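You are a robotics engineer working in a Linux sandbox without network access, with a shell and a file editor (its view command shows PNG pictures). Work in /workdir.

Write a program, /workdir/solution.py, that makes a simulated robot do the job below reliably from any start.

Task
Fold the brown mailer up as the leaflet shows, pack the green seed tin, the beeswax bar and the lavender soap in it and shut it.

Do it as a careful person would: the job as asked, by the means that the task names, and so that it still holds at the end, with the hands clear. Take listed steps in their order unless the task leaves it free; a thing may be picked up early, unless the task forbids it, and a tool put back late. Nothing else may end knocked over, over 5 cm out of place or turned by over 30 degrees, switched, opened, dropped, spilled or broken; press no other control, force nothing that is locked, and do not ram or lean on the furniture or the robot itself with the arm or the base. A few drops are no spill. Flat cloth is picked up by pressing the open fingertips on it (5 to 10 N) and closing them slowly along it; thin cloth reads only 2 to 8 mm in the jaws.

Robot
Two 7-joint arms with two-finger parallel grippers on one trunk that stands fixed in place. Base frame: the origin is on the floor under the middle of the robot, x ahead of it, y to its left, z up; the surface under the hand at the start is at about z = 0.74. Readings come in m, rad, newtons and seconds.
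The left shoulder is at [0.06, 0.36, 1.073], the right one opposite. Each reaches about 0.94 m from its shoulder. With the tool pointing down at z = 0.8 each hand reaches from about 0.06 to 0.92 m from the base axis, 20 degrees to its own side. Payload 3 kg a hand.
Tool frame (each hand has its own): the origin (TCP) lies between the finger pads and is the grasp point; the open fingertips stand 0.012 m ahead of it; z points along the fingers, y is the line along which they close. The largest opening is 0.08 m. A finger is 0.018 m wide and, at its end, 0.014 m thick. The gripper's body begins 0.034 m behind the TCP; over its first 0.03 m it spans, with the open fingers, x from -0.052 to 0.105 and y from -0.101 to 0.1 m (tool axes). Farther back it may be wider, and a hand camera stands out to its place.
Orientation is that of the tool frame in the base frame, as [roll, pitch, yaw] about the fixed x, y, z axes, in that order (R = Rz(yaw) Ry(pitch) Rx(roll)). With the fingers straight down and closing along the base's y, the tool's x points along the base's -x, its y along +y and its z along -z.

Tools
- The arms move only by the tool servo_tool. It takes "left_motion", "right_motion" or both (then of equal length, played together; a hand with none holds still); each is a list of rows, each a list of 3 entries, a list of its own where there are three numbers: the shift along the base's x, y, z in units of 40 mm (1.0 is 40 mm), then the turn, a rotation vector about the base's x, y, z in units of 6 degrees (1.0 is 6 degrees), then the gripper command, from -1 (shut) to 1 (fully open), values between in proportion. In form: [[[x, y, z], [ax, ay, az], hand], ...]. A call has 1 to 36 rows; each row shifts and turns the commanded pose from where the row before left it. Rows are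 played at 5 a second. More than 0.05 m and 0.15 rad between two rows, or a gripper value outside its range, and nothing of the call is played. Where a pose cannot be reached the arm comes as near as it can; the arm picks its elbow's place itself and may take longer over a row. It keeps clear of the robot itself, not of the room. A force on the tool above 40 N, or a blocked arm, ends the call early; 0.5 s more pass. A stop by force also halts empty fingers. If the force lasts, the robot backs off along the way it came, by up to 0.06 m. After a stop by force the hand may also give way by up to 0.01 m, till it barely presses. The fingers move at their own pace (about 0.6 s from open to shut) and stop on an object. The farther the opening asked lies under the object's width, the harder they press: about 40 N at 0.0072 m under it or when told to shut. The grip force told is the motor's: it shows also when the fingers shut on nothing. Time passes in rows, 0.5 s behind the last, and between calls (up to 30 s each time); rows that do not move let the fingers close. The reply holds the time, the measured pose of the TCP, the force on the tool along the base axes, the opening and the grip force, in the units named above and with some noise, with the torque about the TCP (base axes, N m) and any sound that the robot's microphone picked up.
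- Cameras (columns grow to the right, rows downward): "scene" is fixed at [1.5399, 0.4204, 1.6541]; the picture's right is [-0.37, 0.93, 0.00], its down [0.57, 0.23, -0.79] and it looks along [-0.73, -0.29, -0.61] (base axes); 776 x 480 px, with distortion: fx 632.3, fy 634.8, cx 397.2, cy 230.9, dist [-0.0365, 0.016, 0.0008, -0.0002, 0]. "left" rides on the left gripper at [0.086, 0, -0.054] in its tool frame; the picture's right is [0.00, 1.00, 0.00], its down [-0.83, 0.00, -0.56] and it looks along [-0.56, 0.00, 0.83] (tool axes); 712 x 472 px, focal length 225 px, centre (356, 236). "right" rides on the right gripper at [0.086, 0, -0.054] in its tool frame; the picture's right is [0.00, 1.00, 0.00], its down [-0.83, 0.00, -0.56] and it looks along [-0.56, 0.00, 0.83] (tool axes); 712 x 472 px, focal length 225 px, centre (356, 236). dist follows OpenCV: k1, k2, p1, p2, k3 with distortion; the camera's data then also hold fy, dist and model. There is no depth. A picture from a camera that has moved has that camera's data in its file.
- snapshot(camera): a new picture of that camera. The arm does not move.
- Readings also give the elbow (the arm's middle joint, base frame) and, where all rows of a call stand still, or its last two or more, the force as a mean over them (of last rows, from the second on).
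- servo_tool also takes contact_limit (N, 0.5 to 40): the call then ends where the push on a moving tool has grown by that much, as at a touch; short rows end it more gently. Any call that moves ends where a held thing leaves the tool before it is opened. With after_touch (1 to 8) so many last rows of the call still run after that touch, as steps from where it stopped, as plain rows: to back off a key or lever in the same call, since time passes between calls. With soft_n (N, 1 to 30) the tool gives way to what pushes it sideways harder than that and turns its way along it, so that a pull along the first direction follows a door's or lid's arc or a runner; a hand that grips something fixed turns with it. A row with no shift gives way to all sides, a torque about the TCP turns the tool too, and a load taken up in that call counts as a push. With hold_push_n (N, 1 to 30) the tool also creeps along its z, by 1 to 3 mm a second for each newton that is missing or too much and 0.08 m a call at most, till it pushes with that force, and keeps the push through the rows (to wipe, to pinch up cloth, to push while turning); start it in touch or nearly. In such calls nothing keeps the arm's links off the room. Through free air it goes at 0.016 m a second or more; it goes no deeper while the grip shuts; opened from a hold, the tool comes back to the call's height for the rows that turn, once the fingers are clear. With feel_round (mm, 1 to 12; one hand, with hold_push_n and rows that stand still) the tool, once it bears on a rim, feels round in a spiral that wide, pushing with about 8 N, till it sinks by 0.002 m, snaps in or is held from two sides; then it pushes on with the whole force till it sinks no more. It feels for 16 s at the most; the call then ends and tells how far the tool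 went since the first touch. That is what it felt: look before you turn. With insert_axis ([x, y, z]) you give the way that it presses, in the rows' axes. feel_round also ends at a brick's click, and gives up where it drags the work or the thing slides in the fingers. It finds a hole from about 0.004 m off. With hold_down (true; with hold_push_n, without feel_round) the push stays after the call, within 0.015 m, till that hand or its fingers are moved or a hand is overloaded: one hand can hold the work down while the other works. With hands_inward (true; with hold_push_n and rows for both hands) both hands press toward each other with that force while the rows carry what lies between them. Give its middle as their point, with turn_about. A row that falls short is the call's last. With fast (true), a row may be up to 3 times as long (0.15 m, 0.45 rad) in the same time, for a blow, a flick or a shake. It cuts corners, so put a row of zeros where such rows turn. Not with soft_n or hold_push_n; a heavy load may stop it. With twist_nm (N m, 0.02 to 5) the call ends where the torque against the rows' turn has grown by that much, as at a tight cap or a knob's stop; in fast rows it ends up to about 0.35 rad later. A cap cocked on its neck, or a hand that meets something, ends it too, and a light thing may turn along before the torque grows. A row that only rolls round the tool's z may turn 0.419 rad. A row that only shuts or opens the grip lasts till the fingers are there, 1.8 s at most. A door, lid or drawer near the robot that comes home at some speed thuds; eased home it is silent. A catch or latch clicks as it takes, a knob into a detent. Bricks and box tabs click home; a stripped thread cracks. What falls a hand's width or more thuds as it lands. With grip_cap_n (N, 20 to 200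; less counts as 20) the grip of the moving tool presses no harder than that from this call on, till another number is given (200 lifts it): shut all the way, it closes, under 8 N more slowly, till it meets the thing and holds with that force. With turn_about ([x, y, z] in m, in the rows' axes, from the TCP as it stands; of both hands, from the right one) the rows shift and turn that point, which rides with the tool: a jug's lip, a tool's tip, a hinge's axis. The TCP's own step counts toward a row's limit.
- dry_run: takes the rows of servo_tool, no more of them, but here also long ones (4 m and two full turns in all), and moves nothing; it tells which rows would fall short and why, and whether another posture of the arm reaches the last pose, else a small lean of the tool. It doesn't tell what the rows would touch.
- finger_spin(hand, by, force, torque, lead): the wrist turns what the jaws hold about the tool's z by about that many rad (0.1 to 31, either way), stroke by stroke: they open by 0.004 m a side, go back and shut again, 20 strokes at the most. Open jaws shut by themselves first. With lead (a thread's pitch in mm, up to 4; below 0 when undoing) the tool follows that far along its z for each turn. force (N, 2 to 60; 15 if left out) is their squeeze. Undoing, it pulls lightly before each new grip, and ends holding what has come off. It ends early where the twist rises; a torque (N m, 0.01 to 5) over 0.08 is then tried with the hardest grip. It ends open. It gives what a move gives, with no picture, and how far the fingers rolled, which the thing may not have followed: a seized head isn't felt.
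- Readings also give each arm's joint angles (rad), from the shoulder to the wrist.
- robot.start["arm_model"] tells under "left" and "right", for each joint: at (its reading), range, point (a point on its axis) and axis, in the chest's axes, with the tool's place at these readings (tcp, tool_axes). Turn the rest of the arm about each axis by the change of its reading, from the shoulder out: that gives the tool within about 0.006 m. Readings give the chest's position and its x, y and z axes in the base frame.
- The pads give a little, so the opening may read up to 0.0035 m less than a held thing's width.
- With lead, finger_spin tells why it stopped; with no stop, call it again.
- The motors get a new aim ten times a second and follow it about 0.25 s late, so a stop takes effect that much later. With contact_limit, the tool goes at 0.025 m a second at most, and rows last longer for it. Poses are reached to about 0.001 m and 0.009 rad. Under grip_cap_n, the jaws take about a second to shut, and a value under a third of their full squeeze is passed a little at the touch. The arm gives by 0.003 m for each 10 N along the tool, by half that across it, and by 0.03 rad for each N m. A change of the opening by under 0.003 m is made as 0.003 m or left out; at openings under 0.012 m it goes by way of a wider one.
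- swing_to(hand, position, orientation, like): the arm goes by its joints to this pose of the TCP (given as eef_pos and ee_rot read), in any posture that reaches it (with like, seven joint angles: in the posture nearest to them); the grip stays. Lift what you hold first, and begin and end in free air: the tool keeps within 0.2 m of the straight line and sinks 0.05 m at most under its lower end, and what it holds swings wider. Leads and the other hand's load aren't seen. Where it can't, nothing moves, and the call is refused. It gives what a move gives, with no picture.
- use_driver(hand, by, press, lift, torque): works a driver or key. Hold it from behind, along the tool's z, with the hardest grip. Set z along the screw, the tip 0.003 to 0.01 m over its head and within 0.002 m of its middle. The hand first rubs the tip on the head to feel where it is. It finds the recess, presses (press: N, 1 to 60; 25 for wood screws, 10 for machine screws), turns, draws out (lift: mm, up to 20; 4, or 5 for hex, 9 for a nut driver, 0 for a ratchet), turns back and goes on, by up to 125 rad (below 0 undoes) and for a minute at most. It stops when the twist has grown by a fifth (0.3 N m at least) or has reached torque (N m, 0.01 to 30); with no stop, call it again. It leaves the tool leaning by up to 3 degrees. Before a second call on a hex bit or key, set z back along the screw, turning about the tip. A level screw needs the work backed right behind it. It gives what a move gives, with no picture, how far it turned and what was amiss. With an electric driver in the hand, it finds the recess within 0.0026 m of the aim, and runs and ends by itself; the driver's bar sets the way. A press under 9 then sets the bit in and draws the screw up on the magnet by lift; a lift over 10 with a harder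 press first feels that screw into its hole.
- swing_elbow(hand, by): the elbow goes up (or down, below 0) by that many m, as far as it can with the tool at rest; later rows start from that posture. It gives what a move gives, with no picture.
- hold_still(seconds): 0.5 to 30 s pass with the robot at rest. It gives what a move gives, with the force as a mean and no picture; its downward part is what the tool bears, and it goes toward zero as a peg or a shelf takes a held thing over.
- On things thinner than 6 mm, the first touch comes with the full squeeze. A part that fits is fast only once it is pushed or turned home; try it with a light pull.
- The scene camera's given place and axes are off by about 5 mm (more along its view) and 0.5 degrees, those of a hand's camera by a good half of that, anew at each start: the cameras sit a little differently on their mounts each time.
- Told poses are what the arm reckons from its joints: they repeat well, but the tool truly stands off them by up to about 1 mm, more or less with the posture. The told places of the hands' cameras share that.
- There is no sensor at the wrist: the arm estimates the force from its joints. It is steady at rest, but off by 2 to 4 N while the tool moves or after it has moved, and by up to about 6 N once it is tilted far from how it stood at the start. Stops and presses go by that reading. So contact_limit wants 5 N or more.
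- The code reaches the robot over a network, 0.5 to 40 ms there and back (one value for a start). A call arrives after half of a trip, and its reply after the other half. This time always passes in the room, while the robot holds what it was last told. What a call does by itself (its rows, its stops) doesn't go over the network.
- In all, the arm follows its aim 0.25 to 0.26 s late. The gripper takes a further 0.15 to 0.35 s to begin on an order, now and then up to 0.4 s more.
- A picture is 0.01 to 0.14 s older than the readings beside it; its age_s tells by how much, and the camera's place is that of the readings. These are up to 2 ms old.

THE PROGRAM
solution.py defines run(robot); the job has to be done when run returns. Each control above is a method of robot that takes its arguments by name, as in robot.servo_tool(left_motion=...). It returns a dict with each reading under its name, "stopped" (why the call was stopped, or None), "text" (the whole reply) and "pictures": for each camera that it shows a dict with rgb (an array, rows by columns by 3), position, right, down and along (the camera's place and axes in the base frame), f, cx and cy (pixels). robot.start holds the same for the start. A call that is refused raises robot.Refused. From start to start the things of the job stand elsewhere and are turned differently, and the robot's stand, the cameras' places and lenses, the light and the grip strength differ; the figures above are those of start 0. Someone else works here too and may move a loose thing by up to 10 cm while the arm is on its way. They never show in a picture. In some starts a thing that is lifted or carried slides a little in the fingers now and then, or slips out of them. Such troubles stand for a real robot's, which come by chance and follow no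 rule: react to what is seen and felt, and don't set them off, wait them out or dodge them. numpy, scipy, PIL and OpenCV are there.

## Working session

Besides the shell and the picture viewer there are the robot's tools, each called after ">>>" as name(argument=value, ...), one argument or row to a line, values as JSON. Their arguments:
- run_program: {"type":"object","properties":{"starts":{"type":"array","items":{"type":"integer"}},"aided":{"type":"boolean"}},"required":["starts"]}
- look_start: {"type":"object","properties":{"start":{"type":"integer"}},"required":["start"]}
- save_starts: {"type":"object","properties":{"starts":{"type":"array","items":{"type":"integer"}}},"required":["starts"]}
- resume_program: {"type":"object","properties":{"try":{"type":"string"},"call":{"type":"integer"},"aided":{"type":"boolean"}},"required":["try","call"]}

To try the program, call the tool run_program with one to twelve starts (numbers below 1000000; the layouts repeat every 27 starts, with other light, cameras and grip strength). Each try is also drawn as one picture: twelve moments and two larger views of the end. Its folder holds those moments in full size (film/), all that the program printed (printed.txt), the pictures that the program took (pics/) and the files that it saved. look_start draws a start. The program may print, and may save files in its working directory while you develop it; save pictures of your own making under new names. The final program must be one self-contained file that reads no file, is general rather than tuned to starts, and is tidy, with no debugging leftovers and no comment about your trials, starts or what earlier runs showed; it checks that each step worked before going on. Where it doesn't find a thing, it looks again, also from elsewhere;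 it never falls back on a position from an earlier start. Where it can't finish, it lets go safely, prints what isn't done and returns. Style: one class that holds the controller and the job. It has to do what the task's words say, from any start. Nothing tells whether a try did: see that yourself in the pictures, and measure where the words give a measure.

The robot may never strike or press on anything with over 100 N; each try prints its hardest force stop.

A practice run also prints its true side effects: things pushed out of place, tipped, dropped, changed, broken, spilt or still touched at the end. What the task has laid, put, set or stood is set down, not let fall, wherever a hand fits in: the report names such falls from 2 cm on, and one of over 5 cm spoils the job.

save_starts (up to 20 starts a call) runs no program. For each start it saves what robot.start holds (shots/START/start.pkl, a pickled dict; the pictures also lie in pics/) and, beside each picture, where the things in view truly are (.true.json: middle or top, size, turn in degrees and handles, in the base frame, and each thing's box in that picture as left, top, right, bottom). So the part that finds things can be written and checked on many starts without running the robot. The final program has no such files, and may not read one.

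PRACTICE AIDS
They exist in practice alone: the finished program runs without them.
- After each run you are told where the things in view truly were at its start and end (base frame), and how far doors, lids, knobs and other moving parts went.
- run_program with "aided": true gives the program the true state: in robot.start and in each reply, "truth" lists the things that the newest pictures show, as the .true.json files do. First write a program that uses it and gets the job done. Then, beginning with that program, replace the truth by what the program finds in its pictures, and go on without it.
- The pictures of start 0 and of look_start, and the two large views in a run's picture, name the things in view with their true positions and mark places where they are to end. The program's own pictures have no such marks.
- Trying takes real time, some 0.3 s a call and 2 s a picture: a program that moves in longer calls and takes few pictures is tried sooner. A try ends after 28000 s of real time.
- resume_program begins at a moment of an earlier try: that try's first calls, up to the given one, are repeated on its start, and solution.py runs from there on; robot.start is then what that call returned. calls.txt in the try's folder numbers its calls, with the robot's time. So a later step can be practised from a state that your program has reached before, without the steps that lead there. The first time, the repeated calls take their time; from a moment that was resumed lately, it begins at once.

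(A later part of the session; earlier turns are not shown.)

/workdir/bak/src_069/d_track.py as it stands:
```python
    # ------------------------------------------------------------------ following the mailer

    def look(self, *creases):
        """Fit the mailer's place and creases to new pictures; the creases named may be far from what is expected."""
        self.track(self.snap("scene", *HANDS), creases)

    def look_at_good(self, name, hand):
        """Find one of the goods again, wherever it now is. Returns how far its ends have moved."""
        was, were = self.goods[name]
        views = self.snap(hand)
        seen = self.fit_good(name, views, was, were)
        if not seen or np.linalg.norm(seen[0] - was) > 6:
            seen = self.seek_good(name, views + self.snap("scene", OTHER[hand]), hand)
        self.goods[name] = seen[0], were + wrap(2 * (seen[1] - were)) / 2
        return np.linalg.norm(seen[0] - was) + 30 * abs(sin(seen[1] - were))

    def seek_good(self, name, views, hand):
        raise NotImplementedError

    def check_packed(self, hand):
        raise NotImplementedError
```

```bash
cd /workdir && cat src/c_see.py src/d_track.py
```

```text
    # ------------------------------------------------------------------ pictures

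    def view(self, camera, picture):
        """A picture as two log chromas and log brightness, with its camera; the arms are blanked out."""
        light = np.log(cv2.GaussianBlur(picture["rgb"].astype(np.float32), (0, 0), 0.6) + 6)
        red, green, blue = cv2.split(light)
        view = {
            "camera": camera,
            "tone": cv2.merge([red - green, green - blue, green]),
            "place": np.array(picture["position"]) * 1000 - TABLE * UP,
            "axes": np.array([picture["right"], picture["down"], picture["along"]], float),
            "focal": np.array([picture["f"], picture.get("fy", picture["f"])]),
            "centre": np.array([picture["cx"], picture["cy"]]) - 0.5,
            "dist": picture.get("dist", (0, 0, 0, 0, 0)),
        }
        place, axes = self.eye(view)
        arms = np.zeros(green.shape, np.uint8)
        ring = np.c_[cos(np.arange(0, 360, 30)), sin(np.arange(0, 360, 30))]
        for *middle, radius in np.vstack([self.spheres(hand, self.joints(hand), self.opening(hand)) for hand in HANDS]):
            ray, radius = middle - place, radius + 4
            depth = np.linalg.norm(ray)
            if ray @ axes[2] > radius:
                across = np.linalg.svd(ray[None])[2][1:] * radius / np.sqrt(1 - (radius / depth) ** 2)
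                cv2.fillConvexPoly(arms, np.int32(self.project(view, middle + ring @ across)), 1)
        view["tone"][arms > 0] = np.nan
        return view

    def snap(self, *cameras):
        return [self.view(camera, self.robot.snapshot(camera=camera)["pictures"][camera]) for camera in cameras]

    def eye(self, view):
        """Where the camera of a view truly stands and how it is turned, by its calibrated mount."""
        mount = self.mounts[view["camera"]]
        return view["place"] + mount[:3] @ view["axes"], turn(*mount[3:]) @ view["axes"]

    def project(self, view, points):
        place, axes = self.eye(view)
        local = (points - place) @ axes.T
        x, y = np.moveaxis(local[..., :2] / np.maximum(local[..., 2:], 1e-3), -1, 0).clip(-3, 3)
        k1, k2, p1, p2, k3 = view["dist"]
        r = x * x + y * y
        radial = 1 + r * (k1 + r * (k2 + r * k3))
        bent = [x * radial + 2 * p1 * x * y + p2 * (r + 2 * x * x), y * radial + 2 * p2 * x * y + p1 * (r + 2 * y * y)]
        return np.stack(bent, -1) * view["focal"] + view["centre"]

    def scale(self, view, points):
        """Pixels per mm at world points."""
        place, axes = self.eye(view)
        return view["focal"][0] / np.maximum((points - place) @ axes[2], 20)[..., None]

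    @staticmethod
    def sample(view, pixels):
        """The tones at a two-dimensional array of pixels; NaN outside the picture."""
        return cv2.remap(view["tone"], pixels.astype(np.float32), None, cv2.INTER_LINEAR, borderValue=(np.nan,) * 3)

    def plan_view(self, view, height=0.0):
        """The view laid flat on the level plane at this height."""
        return self.sample(view, self.project(view, PLANE + height * UP))

    @staticmethod
    def stencil(shapes, centre, yaw, shape=GRID.shape[:2], origin=GRID[0, 0]):
        """The cells that these outlines cover when they lie at centre, turned by yaw."""
        mask = np.zeros(shape, np.uint8)
        for outline in shapes:
            cells = (np.array(outline, float) @ turn(z=yaw)[:2, :2].T + centre[:2] - origin) / CELL
            cv2.fillPoly(mask, [np.round(cells[:, ::-1] * 16).astype(np.int32)], 1, shift=4)
        return mask > 0

    @staticmethod
    def distance_to(mask):
        return cv2.distanceTransform((~mask).astype(np.uint8), cv2.DIST_L2, 5) * CELL

    @staticmethod
    def at(field, points):
        """The values of an orthophoto map at world points."""
        cells = np.round((points[..., :2] - GRID[0, 0]) / CELL).astype(int).clip(0, np.array(field.shape[:2]) - 1)
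        return field[cells[..., 0], cells[..., 1]]

    @staticmethod
    def oblong(length, width, y=0.0):
        return [(sx * length / 2, y + sy * width / 2) for sx, sy in ((1, 1), (-1, 1), (-1, -1), (1, -1))]

    def match(self, layers, yaws, allowed):
        """The best place and turn of a pattern. Each layer is a map with the outlines it should fill and avoid."""
        reach = max(np.abs(outline).max() for _, inside, _ in layers for outline in inside) * 1.42
        half = int(reach / CELL)
        frame = dict(shape=(2 * half + 1,) * 2, origin=-half * CELL)
        best = (-np.inf, None, None)
        for yaw in yaws:
            score = 0
            for field, inside, without in layers:
                kernel = self.stencil(inside, np.zeros(2), yaw, **frame) & ~self.stencil(without, np.zeros(2), yaw, **frame)
                score += cv2.filter2D(np.float32(field), -1, np.float32(kernel / kernel.sum()), borderType=cv2.BORDER_CONSTANT)
            cell = np.unravel_index(np.where(allowed, score, -9).argmax(), score.shape)
            if score[cell] / len(layers) > best[0]:
                best = (score[cell] / len(layers), np.append(GRID[cell], 0.0), yaw)
        return best

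    # ------------------------------------------------------------------ the table and what stands on it

    def find_blank(self, views):
        """Search the whole table for the flat blank, which is lighter and yellower than the wood."""
        middle = np.linalg.norm(GRID - (600, 80), axis=2) < 350
        card, told = np.zeros((2, *GRID.shape[:2]))
        for view in views:
            tone = self.plan_view(view)
            brown = np.linalg.norm(tone[..., :2] - (0.2, 0.27), axis=2) < 0.17
            if (brown & middle).sum() > 1000:
                tan = (tone[..., 1] - tone[..., 0]) / 0.2 + tone[..., 2] / 0.8
                card += np.where(brown, (2 * (tan - np.percentile(tan[brown & middle], 30)) - 0.5).clip(0, 1), 0)
                told += np.where(brown, 1, 0.2 * np.isfinite(tan))
        card /= np.maximum(told, 0.2)
        outlines = [panel[3] for panel in PANELS.values()]
        grown = [np.add(outline, shift) for outline in outlines for shift in self.oblong(36, 36)]
        score, centre, yaw = self.match([(card, outlines, []), (1 - card, grown, outlines)], range(-180, 180, 3),
                                        np.linalg.norm(GRID, axis=2) < 1000)
        if score < 0.62:
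            return False
        self.state[:3] = *centre[:2], yaw
        return True

    def map_table(self, views):
        """Find the table top, the leaflet and whatever else stands on it."""
        blank = self.distance_to(self.footprint())
        around = (blank > 10) & (blank < 70)
        tones = [self.plan_view(view) for view in views]
        for camera in self.wood:
            seen = np.vstack([tone[around] for view, tone in zip(views, tones) if view["camera"] == camera])
            self.wood[camera] = np.nanmedian(seen, 0) if np.isfinite(seen).any() else self.wood[camera]
        tones = np.array([cv2.GaussianBlur(tone, (3, 3), 0) - self.wood[view["camera"]] for view, tone in zip(views, tones)])
        wood = (np.abs(tones[..., :2]).max(-1) < 0.09) & (np.abs(tones[..., 2] + 0.15) < 0.65)
        self.bare = self.share(wood, tones)
        top = np.uint8((wood.sum(0) >= 2) & (self.bare >= 0.4))
        top = cv2.morphologyEx(top | np.uint8(blank < 8), cv2.MORPH_OPEN, np.ones((7, 7), np.uint8))
        parts = cv2.connectedComponents(top)[1]
        top = parts == self.at(parts, self.centre)
        cells = np.argwhere(top & (blank > 10))[:, ::-1].astype(np.int32)
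        table = cv2.fillConvexPoly(np.zeros(top.shape, np.uint8), cv2.convexHull(cells), 1) > 0
        self.support = self.distance_to(~table)
        self.find_leaflet(views, (blank < 350) & table)
        return table & ~top

    def map_clutter(self, covered):
        """Whatever covers the table is clutter, unless it is one of the goods or the leaflet hides it."""
        width = LEAFLET[0] / 2
        for name, (centre, yaw) in self.goods.items():
            covered &= ~self.stencil([self.oblong(*np.add(GOODS[name][0][:2], 44))], centre, yaw)
        if self.leaflet:
            covered &= ~self.stencil([[(-width - 20, -25), (width + 20, -25), (width + 500, 400), (-width - 500, 400)]], *self.leaflet)
        covered = cv2.morphologyEx(np.uint8(covered & (self.support > 12)), cv2.MORPH_OPEN, np.ones((7, 7), np.uint8))
        self.clutter = self.distance_to(covered > 0)

    def find_leaflet(self, views, allowed):
        """Match the leaflet's white border along its foot, sides and top; it leans away from its foot."""
        def white(height):
            tones = np.array([self.plan_view(view, height) - self.wood[view["camera"]] for view in views])
            return self.share(self.pale(tones), tones)

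        width, depth, height = LEAFLET
        foot, waist, head = white(6), white(height / 3), white(height - 10)
        inner, outer = ([self.oblong(width + more, 10, depth / 3)] for more in (-20, 40))
        sheet = [self.oblong(width, 10, depth / 3)]
        layers = [(foot, [self.oblong(width, 8, 5)], []), (1 - foot, [self.oblong(width, 12, -10)], []),
                  (self.bare, [self.oblong(width, 12, -12)], []), (head, [self.oblong(width, 8, depth - 8)], []),
                  (waist, sheet, inner), (1 - waist, outer, [self.oblong(width + 8, 14, depth / 3)])]
        score, centre, yaw = self.match(layers, range(-180, 180, 2), allowed)
        self.leaflet = (centre, yaw) if score > 0.55 else None

    @staticmethod
    def share(test, tones):
        """Of the views that show each cell, the share in which it passes a test."""
        return test.sum(0) / np.maximum(np.isfinite(tones[..., 0]).sum(0), 1)

    @staticmethod
    def pale(tones):
        return (tones[..., 0] + tones[..., 1] < -0.22) & (tones[..., 2] > 0.15)

    @staticmethod
    def coloured(tones, name):
        """Where tones, taken against the table's, have the colour of one of the goods."""
        _, chroma, least, _ = GOODS[name]
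        strength = tones[..., chroma] / least
        return (strength > 1) & (np.abs(tones[..., 1 - chroma]) < 0.15 + 0.12 * strength) & (tones[..., 2] > -1.2)

    def find_good(self, name, views, allowed):
        """Search these views for one of the goods: its colour, in its shape, amid table or card."""
        length, width, height = GOODS[name][0]
        tones = np.array([self.plan_view(view, height) - self.wood[view["camera"]] for view in views])
        whole = self.oblong(length, width)
        band = [self.oblong(26, width + 4)] if name == "beeswax bar" else []
        layers = [(self.share(self.coloured(tones, name), tones), [whole], band)] * 2
        layers += [(self.share(np.abs(tones[..., :2]).max(-1) < 0.13, tones),
                    [self.oblong(length + 44, width + 44)], [self.oblong(length + 20, width + 20)])]
        if band:
            layers += [(self.share(self.pale(tones), tones), [self.oblong(18, width - 8)], [])]
        score, centre, yaw = self.match(layers, range(0, 180, 6), allowed)
        return (centre, yaw) if score > 0.55 else None

    def fit_good(self, name, views, centre, yaw):
        """Fit the outline of one of the goods, a block with rounded edges, to its colour; None where it is not there."""
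        (length, width, height), *_, foot = GOODS[name]
        corners = np.array([(*corner, z) for corner in self.oblong(length - 2 * RR, width - 2 * RR) for z in (foot + RR, height - RR)])
        ways = np.array([cos(np.arange(0, 360, 15)), sin(np.arange(0, 360, 15))])
        seen = []
        for view in views:
            body, near = (self.project(view, (corners * grown) @ turn(z=yaw).T + centre) for grown in (1, (1.6, 1.9, 1)))
            shape = view["tone"].shape[:2]
            if near.min() < -20 or (near.max(0) > np.add(shape[::-1], 20)).any():
                continue
            body, near = (cv2.fillConvexPoly(np.zeros(shape, np.uint8), cv2.convexHull(np.int32(hull)), 1) for hull in (body, near))
            blobs = cv2.connectedComponents(cv2.medianBlur(near & self.coloured(view["tone"] - self.wood[view["camera"]], name), 3))[1]
            mask = (blobs > 0) & (np.bincount(blobs.ravel(), body.ravel()) > 0.02 * body.sum())[blobs]
            if mask.sum() > 0.09 * near.sum():
                seen.append((view, (np.argwhere(mask)[:, ::-1] @ ways).max(0)))
        if not seen:
            return None

        def misses(place):
            body = corners @ turn(z=place[2]).T + (*place[:2], centre[2])
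            return np.concatenate([(self.project(view, body) @ ways + RR * self.scale(view, body)).max(0) - extent for view, extent in seen])

        fit = least_squares(misses, (*centre[:2], yaw), loss="soft_l1")
        return np.array([*fit.x[:2], centre[2]]), fit.x[2]

    # ------------------------------------------------------------------ following the mailer

    def in_sight(self, view, points):
        """Which of these world points the card does not hide from a camera."""
        eye = self.eye(view)[0]
        clear = np.ones(len(points), bool)
        for name, (spin, shift) in self.folded().items():
            start, end = (points - shift) @ spin, (eye - shift) @ spin
            share = ((3 * (end[2] > 1.5) - start[:, 2]) / (end[2] - start[:, 2]))[:, None]
            hit = start[:, :2] + share * (end[:2] - start[:, :2])
            clear &= (np.abs(share[:, 0] - 0.5) > 0.5) | (hit @ BOUNDS[name][:, :2].T > BOUNDS[name][:, 2]).any(1)
        return clear

    def outline(self, view, points, ahead):
        """Where edges lie in a view: pixels, pixels per mm along them, their normals and pixels per mm across."""
        pixels = self.project(view, points)
        along = self.project(view, ahead) - pixels
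        normals = along[..., ::-1] * (1, -1) / (np.linalg.norm(along, axis=-1, keepdims=True) + 1e-9)
        return pixels, along, normals, self.scale(view, points)

    def contrast(self, view, pixels, step):
        """How clearly, from 0 to 1, a view shows a change across these pixels; NaN where it shows nothing."""
        change = (self.sample(view, pixels + step) - self.sample(view, pixels - step)) ** 2 @ np.float32([CW, CW, 1])
        return change / (change + C0 ** 2)

    def fit(self, views, unsure, scales, learn=False):
        """Draw the model's edges onto those in the views, given how unsure its place and then its creases are.

        With learn, the cameras' mounts are fitted too, against what all earlier views have told of them.
        """
        unknowns = [(self.state, index) for index in range(len(unsure))]
        unknowns += list(itertools.product(self.mounts.values(), range(6))) * learn
        stiffness = block_diag(np.diag(1 / np.square(unsure)), *[self.certainty] * learn)
        moved = np.zeros(len(unknowns))
        offsets, taps = np.linspace(-3, 3, 25), np.linspace(-6, 6, 5)
        for scale in scales:
            points, ahead, beside = self.rims()
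            seen = [self.in_sight(view, beside) for view in views]
            lines = [self.outline(view, points[mask], ahead[mask]) for view, mask in zip(views, seen)]
            profiles, widths, rates = [], [], []
            for view, (pixels, along, normals, size) in zip(views, lines):
                width = np.hypot(scale * size, W0)
                grid = pixels[:, None, None] + (normals * width)[:, None, None] * offsets[:, None, None] + along[:, None, None] * taps[:, None]
                step = (normals * np.maximum(ST, width / 3))[:, None]
                profiles.append(self.contrast(view, grid.reshape(len(grid), -1, 2), step).reshape(grid.shape[:3]).mean(2))
                widths.append(width[:, 0])
            for array, index in unknowns:
                array[index] += 0.1
                nudged = self.rims()[0]
                rates.append(np.concatenate([((self.project(view, nudged[mask]) - line[0]) * line[2]).sum(1)
                                             for view, mask, line in zip(views, seen, lines)]) / 0.1)
                array[index] -= 0.1
            profiles, rates = np.vstack(profiles), np.array(rates).T / np.concatenate(widths)[:, None]
            shown = np.isfinite(profiles).all(1)
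            profiles, rates, change = profiles[shown] ** PW, rates[shown], np.zeros(len(unknowns))
            for _ in range(IT):
                pull = profiles * np.exp(-(offsets - (rates @ change)[:, None]) ** 2 / 2)
                trust = DW / (pull.sum(1) + OUT)
                spread = np.linalg.inv((rates.T * trust * pull.sum(1)) @ rates + stiffness)
                change = spread @ (rates.T @ (trust * (pull @ offsets)) - stiffness @ moved)
            moved += change
            for (array, index), amount in zip(unknowns, change):
                array[index] += amount
        if learn:
            self.certainty = np.linalg.inv(spread[len(unsure):, len(unsure):])

    def calibrate(self, views):
        """Find how the cameras sit on their mounts, from their views of the flat blank."""
        self.mounts = {camera: np.zeros(6) for camera in self.mounts}
        self.certainty = np.diag(1 / np.repeat([5, 0.5, 3, 0.3, 3, 0.3], 3) ** 2)
        self.fit(views, (20, 20, 20), (8, 5, 3, 2, 1, 0.6, 0.6), learn=True)

    def agreement(self, views, scale, shifts=np.zeros((1, 3)), every=1):
        """How well the model's edges lie on edges of plain surfaces in the views, for each of these shifts of the mailer."""
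        points, ahead, beside = self.rims()[:, ::every]
        score = np.zeros(len(shifts))
        for view in views:
            seen = self.in_sight(view, beside)
            if seen.any():
                pixels, _, normals, size = self.outline(view, points[seen] + shifts[:, None], ahead[seen] + shifts[:, None])
                step = normals * np.hypot(scale * size, 1)
                inward = np.sign(((self.project(view, points[seen]) - self.project(view, beside[seen])) * normals).sum(2, keepdims=True))
                within = self.contrast(view, pixels + inward * (2 * step + IN * size * normals), step)
                score += np.nansum(self.contrast(view, pixels, step) - np.fmax(TX * within, BASE), 1)
        return score * every

    def search(self, views, reach, swing, step):
        """The likeliest places and turns of the mailer, within so many mm and degrees of what is expected."""
        steps = np.arange(-reach, reach + 1, step)
        shifts = np.array([(x, y, 0.0) for x in steps for y in steps if np.hypot(x, y) <= reach + step])
        expected, found = self.state.copy(), []
        for by in np.arange(-swing, swing + 1, step / 2):
            self.state[2] = expected[2] + by
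            scores = self.agreement(views, 0.7 * step, shifts, step - 1)
            found += [(scores[index], np.append(expected[:2] + shifts[index, :2], self.yaw)) for index in np.argsort(-scores)[:3]]
        self.state[:] = expected
        places = []
        for _, place in sorted(found, key=lambda option: -option[0]):
            if all(np.linalg.norm((place - other) * (1, 1, 2)) > 2.5 * step for other in places):
                places.append(place)
        return places[:2]

    def track(self, views, creases):
        """Fit the model to these views from several guesses, and keep the best fit."""
        expected, places, fits = self.state.copy(), [], []
        unsure = [15, 15, 15] + [0.05 if crease in self.locked else 10 if crease in creases else UN for crease in CREASES]
        for place in [expected[:3], *self.search(views, 24, 8, 4), *self.search(views, 128, 40, 8)]:
            self.state[:] = *place, *expected[3:]
            self.fit(views, unsure[:3], (3, 1.5))
            if any(np.abs(self.state[:3] - other).max() < 1 for other in places):
                continue
            places.append(self.state[:3].copy())
            for crease in creases:
                was, scores = self.angle(crease), {}
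                for angle in [was] if crease in self.locked else range(-32, 141, 4):
                    self.expect({crease: angle})
                    scores[angle] = self.agreement(views, 2)[0] - PR * min(abs(angle - was), 40)
                self.expect({crease: max(scores, key=scores.get)})
            self.fit(views, unsure, (2, 1, 0.6))
            fits.append((self.agreement(views, 0.8)[0], self.state.copy()))
        self.fits = fits
        score, self.state[:] = max(fits, key=lambda fit: fit[0])
        if score < LOST:
            self.state[:] = expected
            raise RuntimeError("the mailer is not to be made out")
        self.fit(views, unsure, (0.6, 0.6), learn=True)

    def look(self, *creases):
        """Fit the mailer's place and creases to new pictures; the creases named may be far from what is expected."""
        self.track(self.snap("scene", *HANDS), creases)

    def look_from(self, x, y, apart, camera):
        """New views, with both hands high on either side of a place."""
        self.move(*[[(np.array([x, y + apart * SIDE[hand], 330]), down(camera * SIDE[hand]))] for hand in HANDS], step=40)
        return self.snap("scene", *HANDS)

    def seek_good(self, name, views):
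        """Search the table for one of the goods, in these views and then from other places."""
        for lookout in (None, (420, 0, 200, 135), (640, 50, 180, 45), (400, 50, 330, 90), (380, 0, 180, 40)):
            if lookout:
                if min(tip[2] for tip, _ in self.aim.values()) < 320:
                    self.park(*HANDS)
                views = self.look_from(*lookout)
            found = self.find_good(name, views, self.support > 0)
            found = found and self.fit_good(name, views, *found)
            if found:
                return found
        raise RuntimeError(f"the {name} is not to be seen")

    def look_at_good(self, name, hand):
        """Find one of the goods again. Returns how far its ends have moved, or the hand in search of it."""
        (was, were), tip = self.goods[name], self.aim[hand][0]
        views = self.snap(hand)
        seen = self.fit_good(name, views, was, were)
        if not seen or np.linalg.norm(seen[0] - was) > 8:
            seen = self.seek_good(name, views + self.snap("scene", OTHER[hand]))
        self.goods[name] = seen[0], were + wrap(2 * (seen[1] - were)) / 2
        return np.linalg.norm(seen[0] - was) + 30 * abs(sin(seen[1] - were)) + np.linalg.norm(self.aim[hand][0] - tip)
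```

```bash
cd /workdir && cat src/e_goods.py src/g_main.py dev_tail.py mkdev.sh build.sh sm.sh lg.sh ed.py
```

```text
    # ------------------------------------------------------------------ choosing where to work

    def station(self, poses, outline, yaw, near, but=(), stay=0):
        """The place and turn of the mailer, close to these, at which the hands can take their poses.

        The poses (by hand) and the outline, which has to stay clear, are given about the mailer.
        """
        steps = np.arange(-240, 241, 12)
        places = near + np.array([(x, y, 0) for x in steps for y in steps])
        places = places[self.at(self.support, places) > 45]
        options = []
        for turned in yaw + np.array([0, -10, 10, -20, 20]):
            spin = turn(z=turned)
            fit = np.minimum(self.room(places[:, None] + np.array(outline) @ spin.T, but).min(1) / 20, 1)
            for hand, way in poses.items():
                for tip, axes, *gap in way:
                    tips, axes = places + spin @ tip, spin @ axes
                    fit = np.min([fit, self.spare_reach(hand, tips, axes) / 25, self.hand_room(tips, axes, *gap, but=but) / 16,
                                  self.at(self.support, tips) / 25 + (tip[2] > 7)], 0)
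            score = 100 * fit + self.at(self.support, places).clip(0, 120) / 2.5
            score -= np.linalg.norm((places - near) * (2, 1, 0), axis=1) / 8 + abs(turned - yaw) / 1.5
            score += stay * (turned == yaw) * (places == near).all(1)
            options.append((score.max(), places[score.argmax()], turned))
        return max(options, key=lambda option: option[0])[1:]

    # ------------------------------------------------------------------ the goods

    def grips(self, name, leans):
        """Ways to take one of the goods, the likeliest first: hand, world pose and the width in the jaws."""
        centre, yaw = self.goods[name]
        size = GOODS[name][0]
        card = self.card_points()
        card = np.c_[card, np.zeros(len(card))][card[:, 2] > 8]
        options = []
        for quarter, lean, skew, inset in itertools.product(range(4), leans, (0, -12, 12, -24, 24), (0, 9, 16)):
            width, span = size[1 - quarter % 2], size[quarter % 2]
            gap = min(80, width + 22 + abs(skew) / 2)
            if lean > 0 and (quarter % 2 or skew or inset) or quarter % 2 and (abs(skew) > 12 or inset > span / 2 - 7):
                continue
            spin = turn(z=yaw + 90 * quarter)
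            axes = spin @ turn(z=skew) @ down(0, 0, lean)
            tip = centre + spin @ (-inset, 0, 6.4 + 4.5 * sin(abs(lean))) + 5 * axes[:, 2] * (1, 1, 0)
            room = min(self.hand_room(tip, axes, gap, but=[name]), self.apart(self.hand_at(tip, axes, gap), card).min() if len(card) else 99)
            cost = 0.3 * abs(lean) + 0.6 * abs(skew) + inset + 8 * (quarter % 2) + 3 * max(0, 12 - room)
            for hand in HANDS:
                spare = self.spare_reach(hand, tip, axes)
                across = max(0, -SIDE[hand] * centre[1]) / 20
                options.append((cost + across + max(0, 25 - spare) ** 2 / 12, hand, (tip, axes, gap), width))
        return sorted(options, key=lambda option: option[0])

    def pick(self, name, leans, then=()):
        """Take one of the goods with a hand that can then take these poses. Returns it, and its pose about the good."""
        later = {hand: self.effort(hand, then) if then else 0 for hand in HANDS}
        for _ in range(5):
            options = [(cost + (later[hand] + self.effort(hand, [raised(pose, 70), pose])) / 3, hand, pose, width)
                       for cost, hand, pose, width in self.grips(name, leans)[:6]]
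            _, hand, (tip, axes, gap), width = min(options, key=lambda option: option[0])
            centre, yaw = self.goods[name]
            hold = (tip - centre) @ turn(z=yaw), turn(z=-yaw) @ axes, gap

            def pose():
                centre, yaw = self.goods[name]
                return centre + turn(z=yaw) @ hold[0], turn(z=yaw) @ hold[1], gap

            self.park(OTHER[hand], wide=True)
            self.travel(hand, raised(pose(), 70), pose())
            if self.look_at_good(name, hand) > 25:
                continue
            self.go(hand, raised(pose(), 24), step=15)
            if self.look_at_good(name, hand) < 6 and not self.go(hand, pose(), step=6, contact_limit=8) \
                    and self.look_at_good(name, hand) < 6:
                self.grip(hand, 0, 20)
                self.shift(hand, 12 * UP, step=6)
                if abs(self.opening(hand) - width + 1) < 4.5:
                    self.held = name
                    return hand, hold
                self.shift(hand, -12 * UP, step=6, contact_limit=6)
                self.grip(hand, gap)
            self.shift(hand, 70 * UP, step=15)
            self.look_at_good(name, hand)
        raise RuntimeError(f"could not take hold of the {name}")

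    def still_held(self, hand, stop):
        """Check after a move that the jaws have not lost what they carry."""
        if self.opening(hand) < 25:
            raise RuntimeError(f"the {self.held} slipped out of the jaws")
        if stop:
            raise RuntimeError(stop)

    def set_down(self, hand):
        """Lower what a hand holds till it rests, let it go and rise."""
        tip, axes = self.aim[hand]
        self.go(hand, (np.array([*tip[:2], 4 + 4.5 * np.hypot(*axes[:2, 2])]), axes), step=4, contact_limit=6)
        self.grip(hand, self.opening(hand) + 16)
        self.shift(hand, 60 * UP, step=15)

    def in_the_way(self):
        return [name for name, (centre, _) in self.goods.items() if self.at(self.siding, centre) < 30 or self.grips(name, (5,))[0][0] > 45]

    def clear_table(self):
        """Move the goods out of the way of the work; one that lies far off is drawn nearer first, if that helps."""
        for _ in range(2 * len(GOODS)):
            if not self.in_the_way():
                return
            name = min(self.in_the_way(), key=lambda name: np.linalg.norm(self.goods[name][0]))
            hand, hold = self.pick(name, (0, -15, -28, -36, -42))
            options = []
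            for rank, spot in enumerate(self.spots(hand, stretched=hold[1][2, 2] > -cos(10))):
                options += [(cost + 6 * rank, *more) for cost, *more in self.carries(hand, hold, spot)]
                if min(option[0] for option in options) < 40:
                    break
            cost, way, place = min(options, key=lambda option: option[0])
            if self.follow(hand, self.joints(hand), way[::2], self.surroundings(hand))[0] > cost + 10:
                self.still_held(hand, self.go(hand, way[0], step=15))
                self.travel(hand, *way[::2])
            self.still_held(hand, self.go(hand, *way[:-1], raised(way[-1], 10), step=25))
            self.set_down(hand)
            self.goods[name], self.held = place, None
            self.look_at_good(name, hand)

    def spots(self, hand, stretched):
        """Free places for what a hand holds, the best first: beside the work and then, for a stretched arm, on the way there."""
        others = [np.linalg.norm(PLANE - centre, axis=2) - 84 for name, (centre, _) in self.goods.items() if name != self.held]
        reach, away = np.linalg.norm(GRID - SHOULDER[hand][:2], axis=2), np.linalg.norm(PLANE - self.work_place[0], axis=2)
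        free = np.min([self.support - 38, self.room(PLANE, GOODS) - 90, *others], 0)
        beside = np.min([free, self.siding - 40, reach - 320, 740 - reach, 420 - away], 0).clip(None, 4) - (reach + 2 * away) / 300
        nearer = np.minimum(free, 620 - reach).clip(None, 4) - np.linalg.norm(PLANE - self.goods[self.held][0], axis=2) / 100
        for score in [beside] * 4 + [nearer] * (2 if stretched else 0):
            spot = PLANE[np.unravel_index(score.argmax(), score.shape)]
            yield spot + 3 * self.at(self.footprint(), spot) * UP
            score[np.linalg.norm(PLANE - spot, axis=2) < 60] = -np.inf

    def carries(self, hand, hold, spot):
        """Ways to carry what a hand holds low over the table to a spot: cost, poses, and how it then lies."""
        centre, yaw = self.goods[self.held]
        bend = (self.work_place[0] - (centre + spot) / 2) * (np.linalg.norm(spot - centre) > 250)
        for by in sorted(range(-180, 181, 30), key=abs):
            way = []
            for t, rise in [(t, 36) for t in np.linspace(0, 1, 10)] + [(1, 0)]:
                spin = turn(z=yaw + by * np.clip(2 * t - 0.2, 0, 1))
                way.append((centre + (spot - centre) * t + 2 * t * (1 - t) * bend + spin @ hold[0] + rise * UP, spin @ hold[1]))
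            room = min(self.hand_room(tip, axes, hold[2] - 10) for tip, axes in way[1:])
            cost = abs(by) / 15 + (1000 - room if room < 8 else self.posture(hand, way[::2])[0])
            yield cost, way, (spot, yaw + by)
            if cost < 15:
                return

    def pack(self, name):
        """Put one of the goods in the mailer, unless it lies there; from then on it is part of it."""
        def inside():
            return (np.abs(self.local(self.goods[name][0])[:2]) < (64, 30)).all()

        if not inside():
            self.put_in(name)
        if inside():
            del self.goods[name]

    def put_in(self, name):
        """Set one of the goods down in the mailer and slide it to its place, clear of the next one."""
        side, release, rest = PLACES[name]
        width = GOODS[name][0][1]
        axes = down(-90, -5)
        over, low = (np.array([release, -4.0, 100]), axes), (np.array([release, 1, 17 if side else 22.5]), axes)
        hand, _ = self.pick(name, (5,), [self.world(raised(over, 50)), self.world(low)])
        self.still_held(hand, self.shift(hand, 70 * UP, step=20))
        self.come(hand, (np.array([release, -45.0, 105]), axes), over, low)
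        self.look()
        self.still_held(hand, self.work(hand, over, raised(low, 20), step=15))
        self.work(hand, low, step=5, contact_limit=8)
        self.grip(hand, width + 7)
        self.work(hand, raised(low, 15), step=5)
        if side:
            start, end = (release - side * (width / 2 + 22), rest - side * (width / 2 + 12))
            self.work(hand, (np.array([start, 1, 32]), axes), step=10)
            self.grip(hand, 0)
            self.work(hand, *[(np.array([x, 1, 17]), axes) for x in (start, end, end - side * 8)], step=5)
        self.work(hand, (np.array([0, -4, 70]), axes), (np.array([0, -4, 120]), axes), step=20)
        self.goods[name], self.held = (self.centre + turn(z=self.yaw) @ (rest, 0, 3), self.yaw + 90), None
        self.look_at_good(name, hand)
        self.shift(hand, turn(z=self.yaw) @ (0, -30, 30))


    def survey(self):
        """Find the blank, the leaflet and the goods, and calibrate the cameras on the blank."""
        self.move(*[[raised(self.aim[hand], max(0, 330 - self.aim[hand][0][2]))] for hand in HANDS], step=40)
        views = self.snap("scene", *HANDS)
        for apart in (0, 260, 380):
            if apart:
                views += self.look_from(480, 0, apart, 135)
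            if self.find_blank(views):
                break
        else:
            raise RuntimeError("the blank is not to be seen")
        x, y, _ = self.world((PIVOT, np.eye(3)))[0]
        views += self.look_from(max(x - 190, 380), y, 190, 135) + self.look_from(min(x + 50, 660), y, 190, 45)
        self.calibrate(views)
        covered = self.map_table(views)
        self.goods = {name: self.seek_good(name, views) for name in GOODS}
        self.map_clutter(covered)
        self.plan_work()

    def recover(self):
        """After a mishap, put down what is held, get both hands clear and look afresh."""
        if self.reply["stopped"]:
            self.aim = {hand: self.pose(hand) for hand in HANDS}
        self.pressing = None
        for hand in sorted(HANDS, key=lambda hand: -self.pose(hand)[0][2]):
            if self.held and self.opening(hand) > 25 and self.gap[hand] == 0:
                self.set_down(hand)
            elif self.aim[hand][0][2] < 200:
                self.let_go(hand, max(self.gap[hand], self.opening(hand) + 16 * (self.opening(hand) > 1)), 80)
                self.shift(hand, 30 * UP, step=15)
        if self.siding is None:
            return
        with contextlib.suppress(RuntimeError):
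            self.look(*CREASES)
        self.park(*HANDS)
        self.look(*CREASES)
        if self.held:
            self.goods[self.held], self.held = self.seek_good(self.held, self.snap("scene", *HANDS)), None

    def attempt(self, name, work, done):
        """Do a step until it is seen to be done."""
        for _ in range(4):
            try:
                work()
            except (RuntimeError, self.robot.Refused) as trouble:
                print(f"{name}: {trouble}")
                for _ in range(3):
                    try:
                        self.recover()
                        break
                    except (RuntimeError, self.robot.Refused) as trouble:
                        print(f"getting clear: {trouble}")
            if done():
                return True
        return False

    def run(self):
        steps = list(self.steps())
        for index, step in enumerate(steps):
            if not self.attempt(*step):
                print("Not done: " + ", ".join(name for name, *_ in steps[index:]))
                return
        print("The mailer is folded, packed and shut.")


def run(robot):
    MailerJob(robot).run()


# ======================================================================= development harness
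import builtins, pickle, time, os, traceback, glob
np.set_printoptions(precision=1, suppress=True, linewidth=220)
NAMES = {"front": "front wall", "back": "back wall", "lid": "lid", "tuck": "tuck flap"}
for _s, _w in ((1, "right"), (-1, "left")):
    for _k, _n in (("front ear", "front ear"), ("back ear", "back ear"), ("outer", "outer wall"), ("top", "wall top"), ("inner", "inner wall"), ("wing", "lid wing")):
        NAMES[_k, _s] = f"{_w} {_n}"
SHORT = {k: "".join(w[0] for w in n.split()) if n != "lid" else n for k, n in NAMES.items()}
def log(*a):
    with open("log.txt", "a") as f: builtins.print(*a, file=f)
def where():
    f = sys._getframe(); o = []
    while f:
        if f.f_code.co_name in vars(MailerJob) and f.f_code.co_name not in ("move", "go", "work", "come", "attempt", "run", "shift", "snap", "track"): o.append(f"{f.f_code.co_name}:{f.f_lineno}")
        f = f.f_back
    return "<".join(o[:3])
class Proxy:
    def __init__(s, robot):
        s.r = robot; s.start = robot.start; s.Refused = robot.Refused; s.n = 0; s.T = {}; s.job = None; s.take(robot.start); s.pics = []
    def take(s, o):
        for t in o.get("truth") or []: s.T[t["name"]] = t
    def __getattr__(s, name):
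        def call(**kw):
            try: o = getattr(s.r, name)(**kw)
            except s.Refused as e:
                s.n += 1; log(s.n, "REFUSED", name, str(e)[:200], where()); raise
            s.n += 1; s.take(o); j = s.job
            if name == "snapshot": s.pics.append((kw["camera"], o["pictures"][kw["camera"]])); return o
            old, j.reply = j.reply, o
            hands = [h for h in HANDS if h + "_motion" in kw or kw.get("hand") == h or name == "servo_tool" and j.pressing == h and o["stopped"]] or HANDS
            txt = " | ".join(f"{h[0]} {j.local(j.pose(h)[0])} e{j.local(j.pose(h)[0]) - j.local(j.aim[h][0]) if name != 'swing_to' else ''} F{np.array(o[h + '_wrist_force']) @ turn(z=j.yaw)} g{j.opening(h):.1f}" for h in hands)
            j.reply = old
            extra = [l for l in o["text"].split("\n") if "heard" in l]
            log(f"  {s.n} {o['clock']:.0f}s {where()} {txt} {s.brief()}", *extra, "STOP " + o["stopped"][:110] if o["stopped"] else "")
            return o
        return call
    last = {}
    def brief(s, full=False):
        if "brown mailer" not in s.T: return ""
        m = s.T["brown mailer"]; now = {SHORT[k]: s.T["brown mailer " + n]["now"] for k, n in NAMES.items() if "brown mailer " + n in s.T}
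        now.update(x=m["centre"][0] * 1000, y=m["centre"][1] * 1000, yaw=m["yaw"], tilt=m["tilt"])
        ch = {k: v for k, v in now.items() if abs(v - s.last.get(k, 0)) > 1.4 or full and abs(v) > 1.4}; s.last = {**s.last, **ch}
        return " ".join(f"{k}={v:.0f}" for k, v in ch.items())
class Dev(MailerJob):
    def true_state(s):
        T = s.robot.T; st = s.state.copy()
        if "brown mailer" in T:
            m = T["brown mailer"]; st[:3] = *np.array(m["centre"][:2]) * 1000, s.yaw + wrap(m["yaw"] - s.yaw)
            piv = [(T["brown mailer " + NAMES[k]]["pivot"], PANELS[k][1]) for k in ("front", "back", ("outer", 1), ("outer", -1)) if "brown mailer " + NAMES[k] in T]
            if len(piv) == 4 and m["tilt"] < 2:
                W, L = (np.array([p[i][:2] for p in piv], float) for i in (0, 1)); W *= 1000
                st[:2] = (W.mean(0) * 4 + st[:2]) / 5; W -= W.mean(0)
                st[2] += 0.6 * wrap(np.degrees(np.arctan2((L[:, 0] * W[:, 1] - L[:, 1] * W[:, 0]).sum(), (L * W).sum())) - st[2])
        for i, k in enumerate(CREASES):
            if "brown mailer " + NAMES[k] in T: st[3 + i] = T["brown mailer " + NAMES[k]]["now"]
        return st
    def dump(s, kind, **more):
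        r = s.robot; pics, r.pics = r.pics, []
        keep = {k: v for k, v in s.reply.items() if k.startswith(("left", "right"))}
        for _, p in pics: p["jpg"] = cv2.imencode(".jpg", p["rgb"][..., ::-1], [1, 98, cv2.IMWRITE_JPEG_SAMPLING_FACTOR, cv2.IMWRITE_JPEG_SAMPLING_FACTOR_444])[1]
        pickle.dump(dict(kind=kind, where=where(), pics=[(c, {k: v for k, v in p.items() if k != "rgb"}) for c, p in pics], reply=keep, state=s.state.copy(),
                         true=s.true_state(), T=dict(r.T), goods=dict(s.goods), locked=set(s.locked), certainty=s.certainty, held=s.held, mounts=dict(s.mounts), wood=dict(s.wood), **more), open(f"d{r.n + s.base:04}_{kind}.pkl", "wb"))
    def true_good(s, name):
        t = s.robot.T[name]; return np.array([t["centre"][0] * 1000, t["centre"][1] * 1000, t['foot_top_z'][0] * 1000 - TABLE]), t["yaw"]
    def view(s, camera, picture):
        v = super().view(camera, picture)
        if s.siding is None: s.surveyed.append((camera, picture, {k: v for k, v in s.reply.items() if k.startswith(("left", "right"))}))
        return v
    def calibrate(s, views):
        pickle.dump(dict(views=s.surveyed, state=s.state.copy(), true=s.true_state(), T=dict(s.robot.T)), open("survey.pkl", "wb")); s.robot.pics = []
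        super().calibrate(views); log("  CALIB", *s.mounts.values(), "err", (s.state - s.true_state())[:3], "scores", np.array([s.agreement([v], 0.8)[0] for v in views]))
    def good_err(s, name, seen):
        return f"ERR {seen[0] - s.true_good(name)[0]} {wrap(2 * (seen[1] - s.true_good(name)[1])) / 2:.0f} t{s.robot.T[name]['tilt']}" if name in s.robot.T else ""
    def seek_good(s, name, views):
        seen = super().seek_good(name, views); log(f"  {s.robot.n} SEEK {name} {seen[0]} {seen[1]:.0f} {s.good_err(name, seen)}")
        if s.siding is not None: s.dump("seek", name=name)
        return seen
    def plan_work(s):
        super().plan_work(); l = s.robot.T.get("mailer leaflet"); log("  PLAN", s.work_place, "from", s.state[:3], "leaflet", s.leaflet, *(("err", (s.leaflet[0] - np.array(l["centre"]) * 1000) @ turn(z=s.leaflet[1]) + (0, 96.5, 0)) if l and s.leaflet else ()))
    def track(s, views, creases):
        s.dump("look", creases=creases); was = s.state.copy(); true = s.true_state(); t = time.time()
        try: super().track(views, creases)
        finally:
            if "track" in TRUTH: s.state = true
            log(f"  {s.robot.n} LOOK {where()} {time.time() - t:.0f}s", [round(f[0]) for f in s.fits], f"moved {(s.state - was)[:3]}", " ".join(f"{SHORT[k]}={s.angle(k):.0f}" for k in creases if abs(s.angle(k)) > 3),
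                *(("ERR", (s.state - true)[:3], " ".join(f"{SHORT[k]}={e:.0f}" for k, e in zip(CREASES, (s.state - true)[3:]) if abs(e) > 3.5)) if s.robot.T else ()))
    def look_at_good(s, name, hand):
        was = dict(s.goods)
        try: d = super().look_at_good(name, hand)
        finally: s.dump("good", name=name, hand=hand, was=was)
        log(f"  {s.robot.n} GOOD {name} {s.goods[name][0]} {s.goods[name][1]:.0f} moved {d:.1f} {s.good_err(name, s.goods[name])}"); return d
    def attempt(s, name, work, done):
        s.index += 1
        if s.index < s.first: return True
        if s.index > LAST: return False
        keep = {k: v for k, v in vars(s).items() if k not in ("robot", "reply", "surveyed", "first", "base")}
        pickle.dump((keep, s.robot.T, s.robot.n + s.base), open(f"step{s.index:02}.pkl", "wb"))
        t = time.time(); log(f"== step {s.index} {name} at call {s.robot.n + s.base}")
        tries = [0]
        def logged():
            tries[0] += 1
            if tries[0] > TRIES: raise SystemExit
            try: work()
            except Exception as e: log("TROUBLE", repr(e)[:200], "<".join(f"{f.name}:{f.lineno}" for f in traceback.extract_tb(e.__traceback__)[:0:-1])); raise
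            finally: log(f"-- {name}: {s.robot.brief(True)} est {s.state}")
        try: ok = super().attempt(name, logged, done)
        except SystemExit: ok = False
        log(f"== {'ok' if ok else 'FAILED'} {name} tries {tries[0]} real {time.time() - t:.0f}s"); return ok
import sys
def run(robot):
    p = Proxy(robot); j = Dev(p); p.job = j; j.surveyed = []; j.index = -1; j.first = 0; j.base = 0
    if RESUME:
        keep, T, j.base = pickle.load(open(glob.glob(f"/workdir/runs/{RESUME[0]:03}_*/step{RESUME[1]:02}.pkl")[0], "rb")); vars(j).update(keep); p.T = {**T, **p.T}
        j.first, j.index = RESUME[1], -1; j.pressing = None; j.look()
    try: j.run()
    except Exception: log(traceback.format_exc()); raise
#!/bin/bash
# usage: mkdev.sh "truth parts" resume last tries
cd /workdir; ./build.sh; cat job.py dev_tail.py > solution.py
echo "TRUTH='${1}'.split(); RESUME=${2:-None}; LAST=${3:-99}; TRIES=${4:-4}" >> solution.py; python3 -c "import solution"
#!/bin/bash
cd /workdir; cat src/[a-z]_*.py > job.py
#!/bin/bash
date; ./lg.sh 220 $1 | grep "^/\|^==\|^--\|TROUBLE\|STOP\|REFUSED\|heard\|PACKED" | grep -v "set_down.*as was asked" | sed 's/ est .*//; s/(the readings.*//; s/; the command.*//'
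#!/bin/bash
d=$(ls -d /workdir/runs/* | sort -V | tail -1); [ -n "$2" ] && d=$(ls -d /workdir/runs/$2*); echo $d; sed 's/  */ /g; s/\[ /[/g; s/\. / /g; s/\.\]/]/g' $d/log.txt | cut -c1-${1:-200}
def edit(f, *pairs):
    s=open(f).read()
    for a,b in pairs:
        assert s.count(a)==1,(f,a,s.count(a)); s=s.replace(a,b)
    open(f,'w').write(s)
def between(f, a, b, new):
    s=open(f).read(); i=s.index(a); k=s.index(b,i) if b else len(s); open(f,'w').write(s[:i]+new+s[k:])
```

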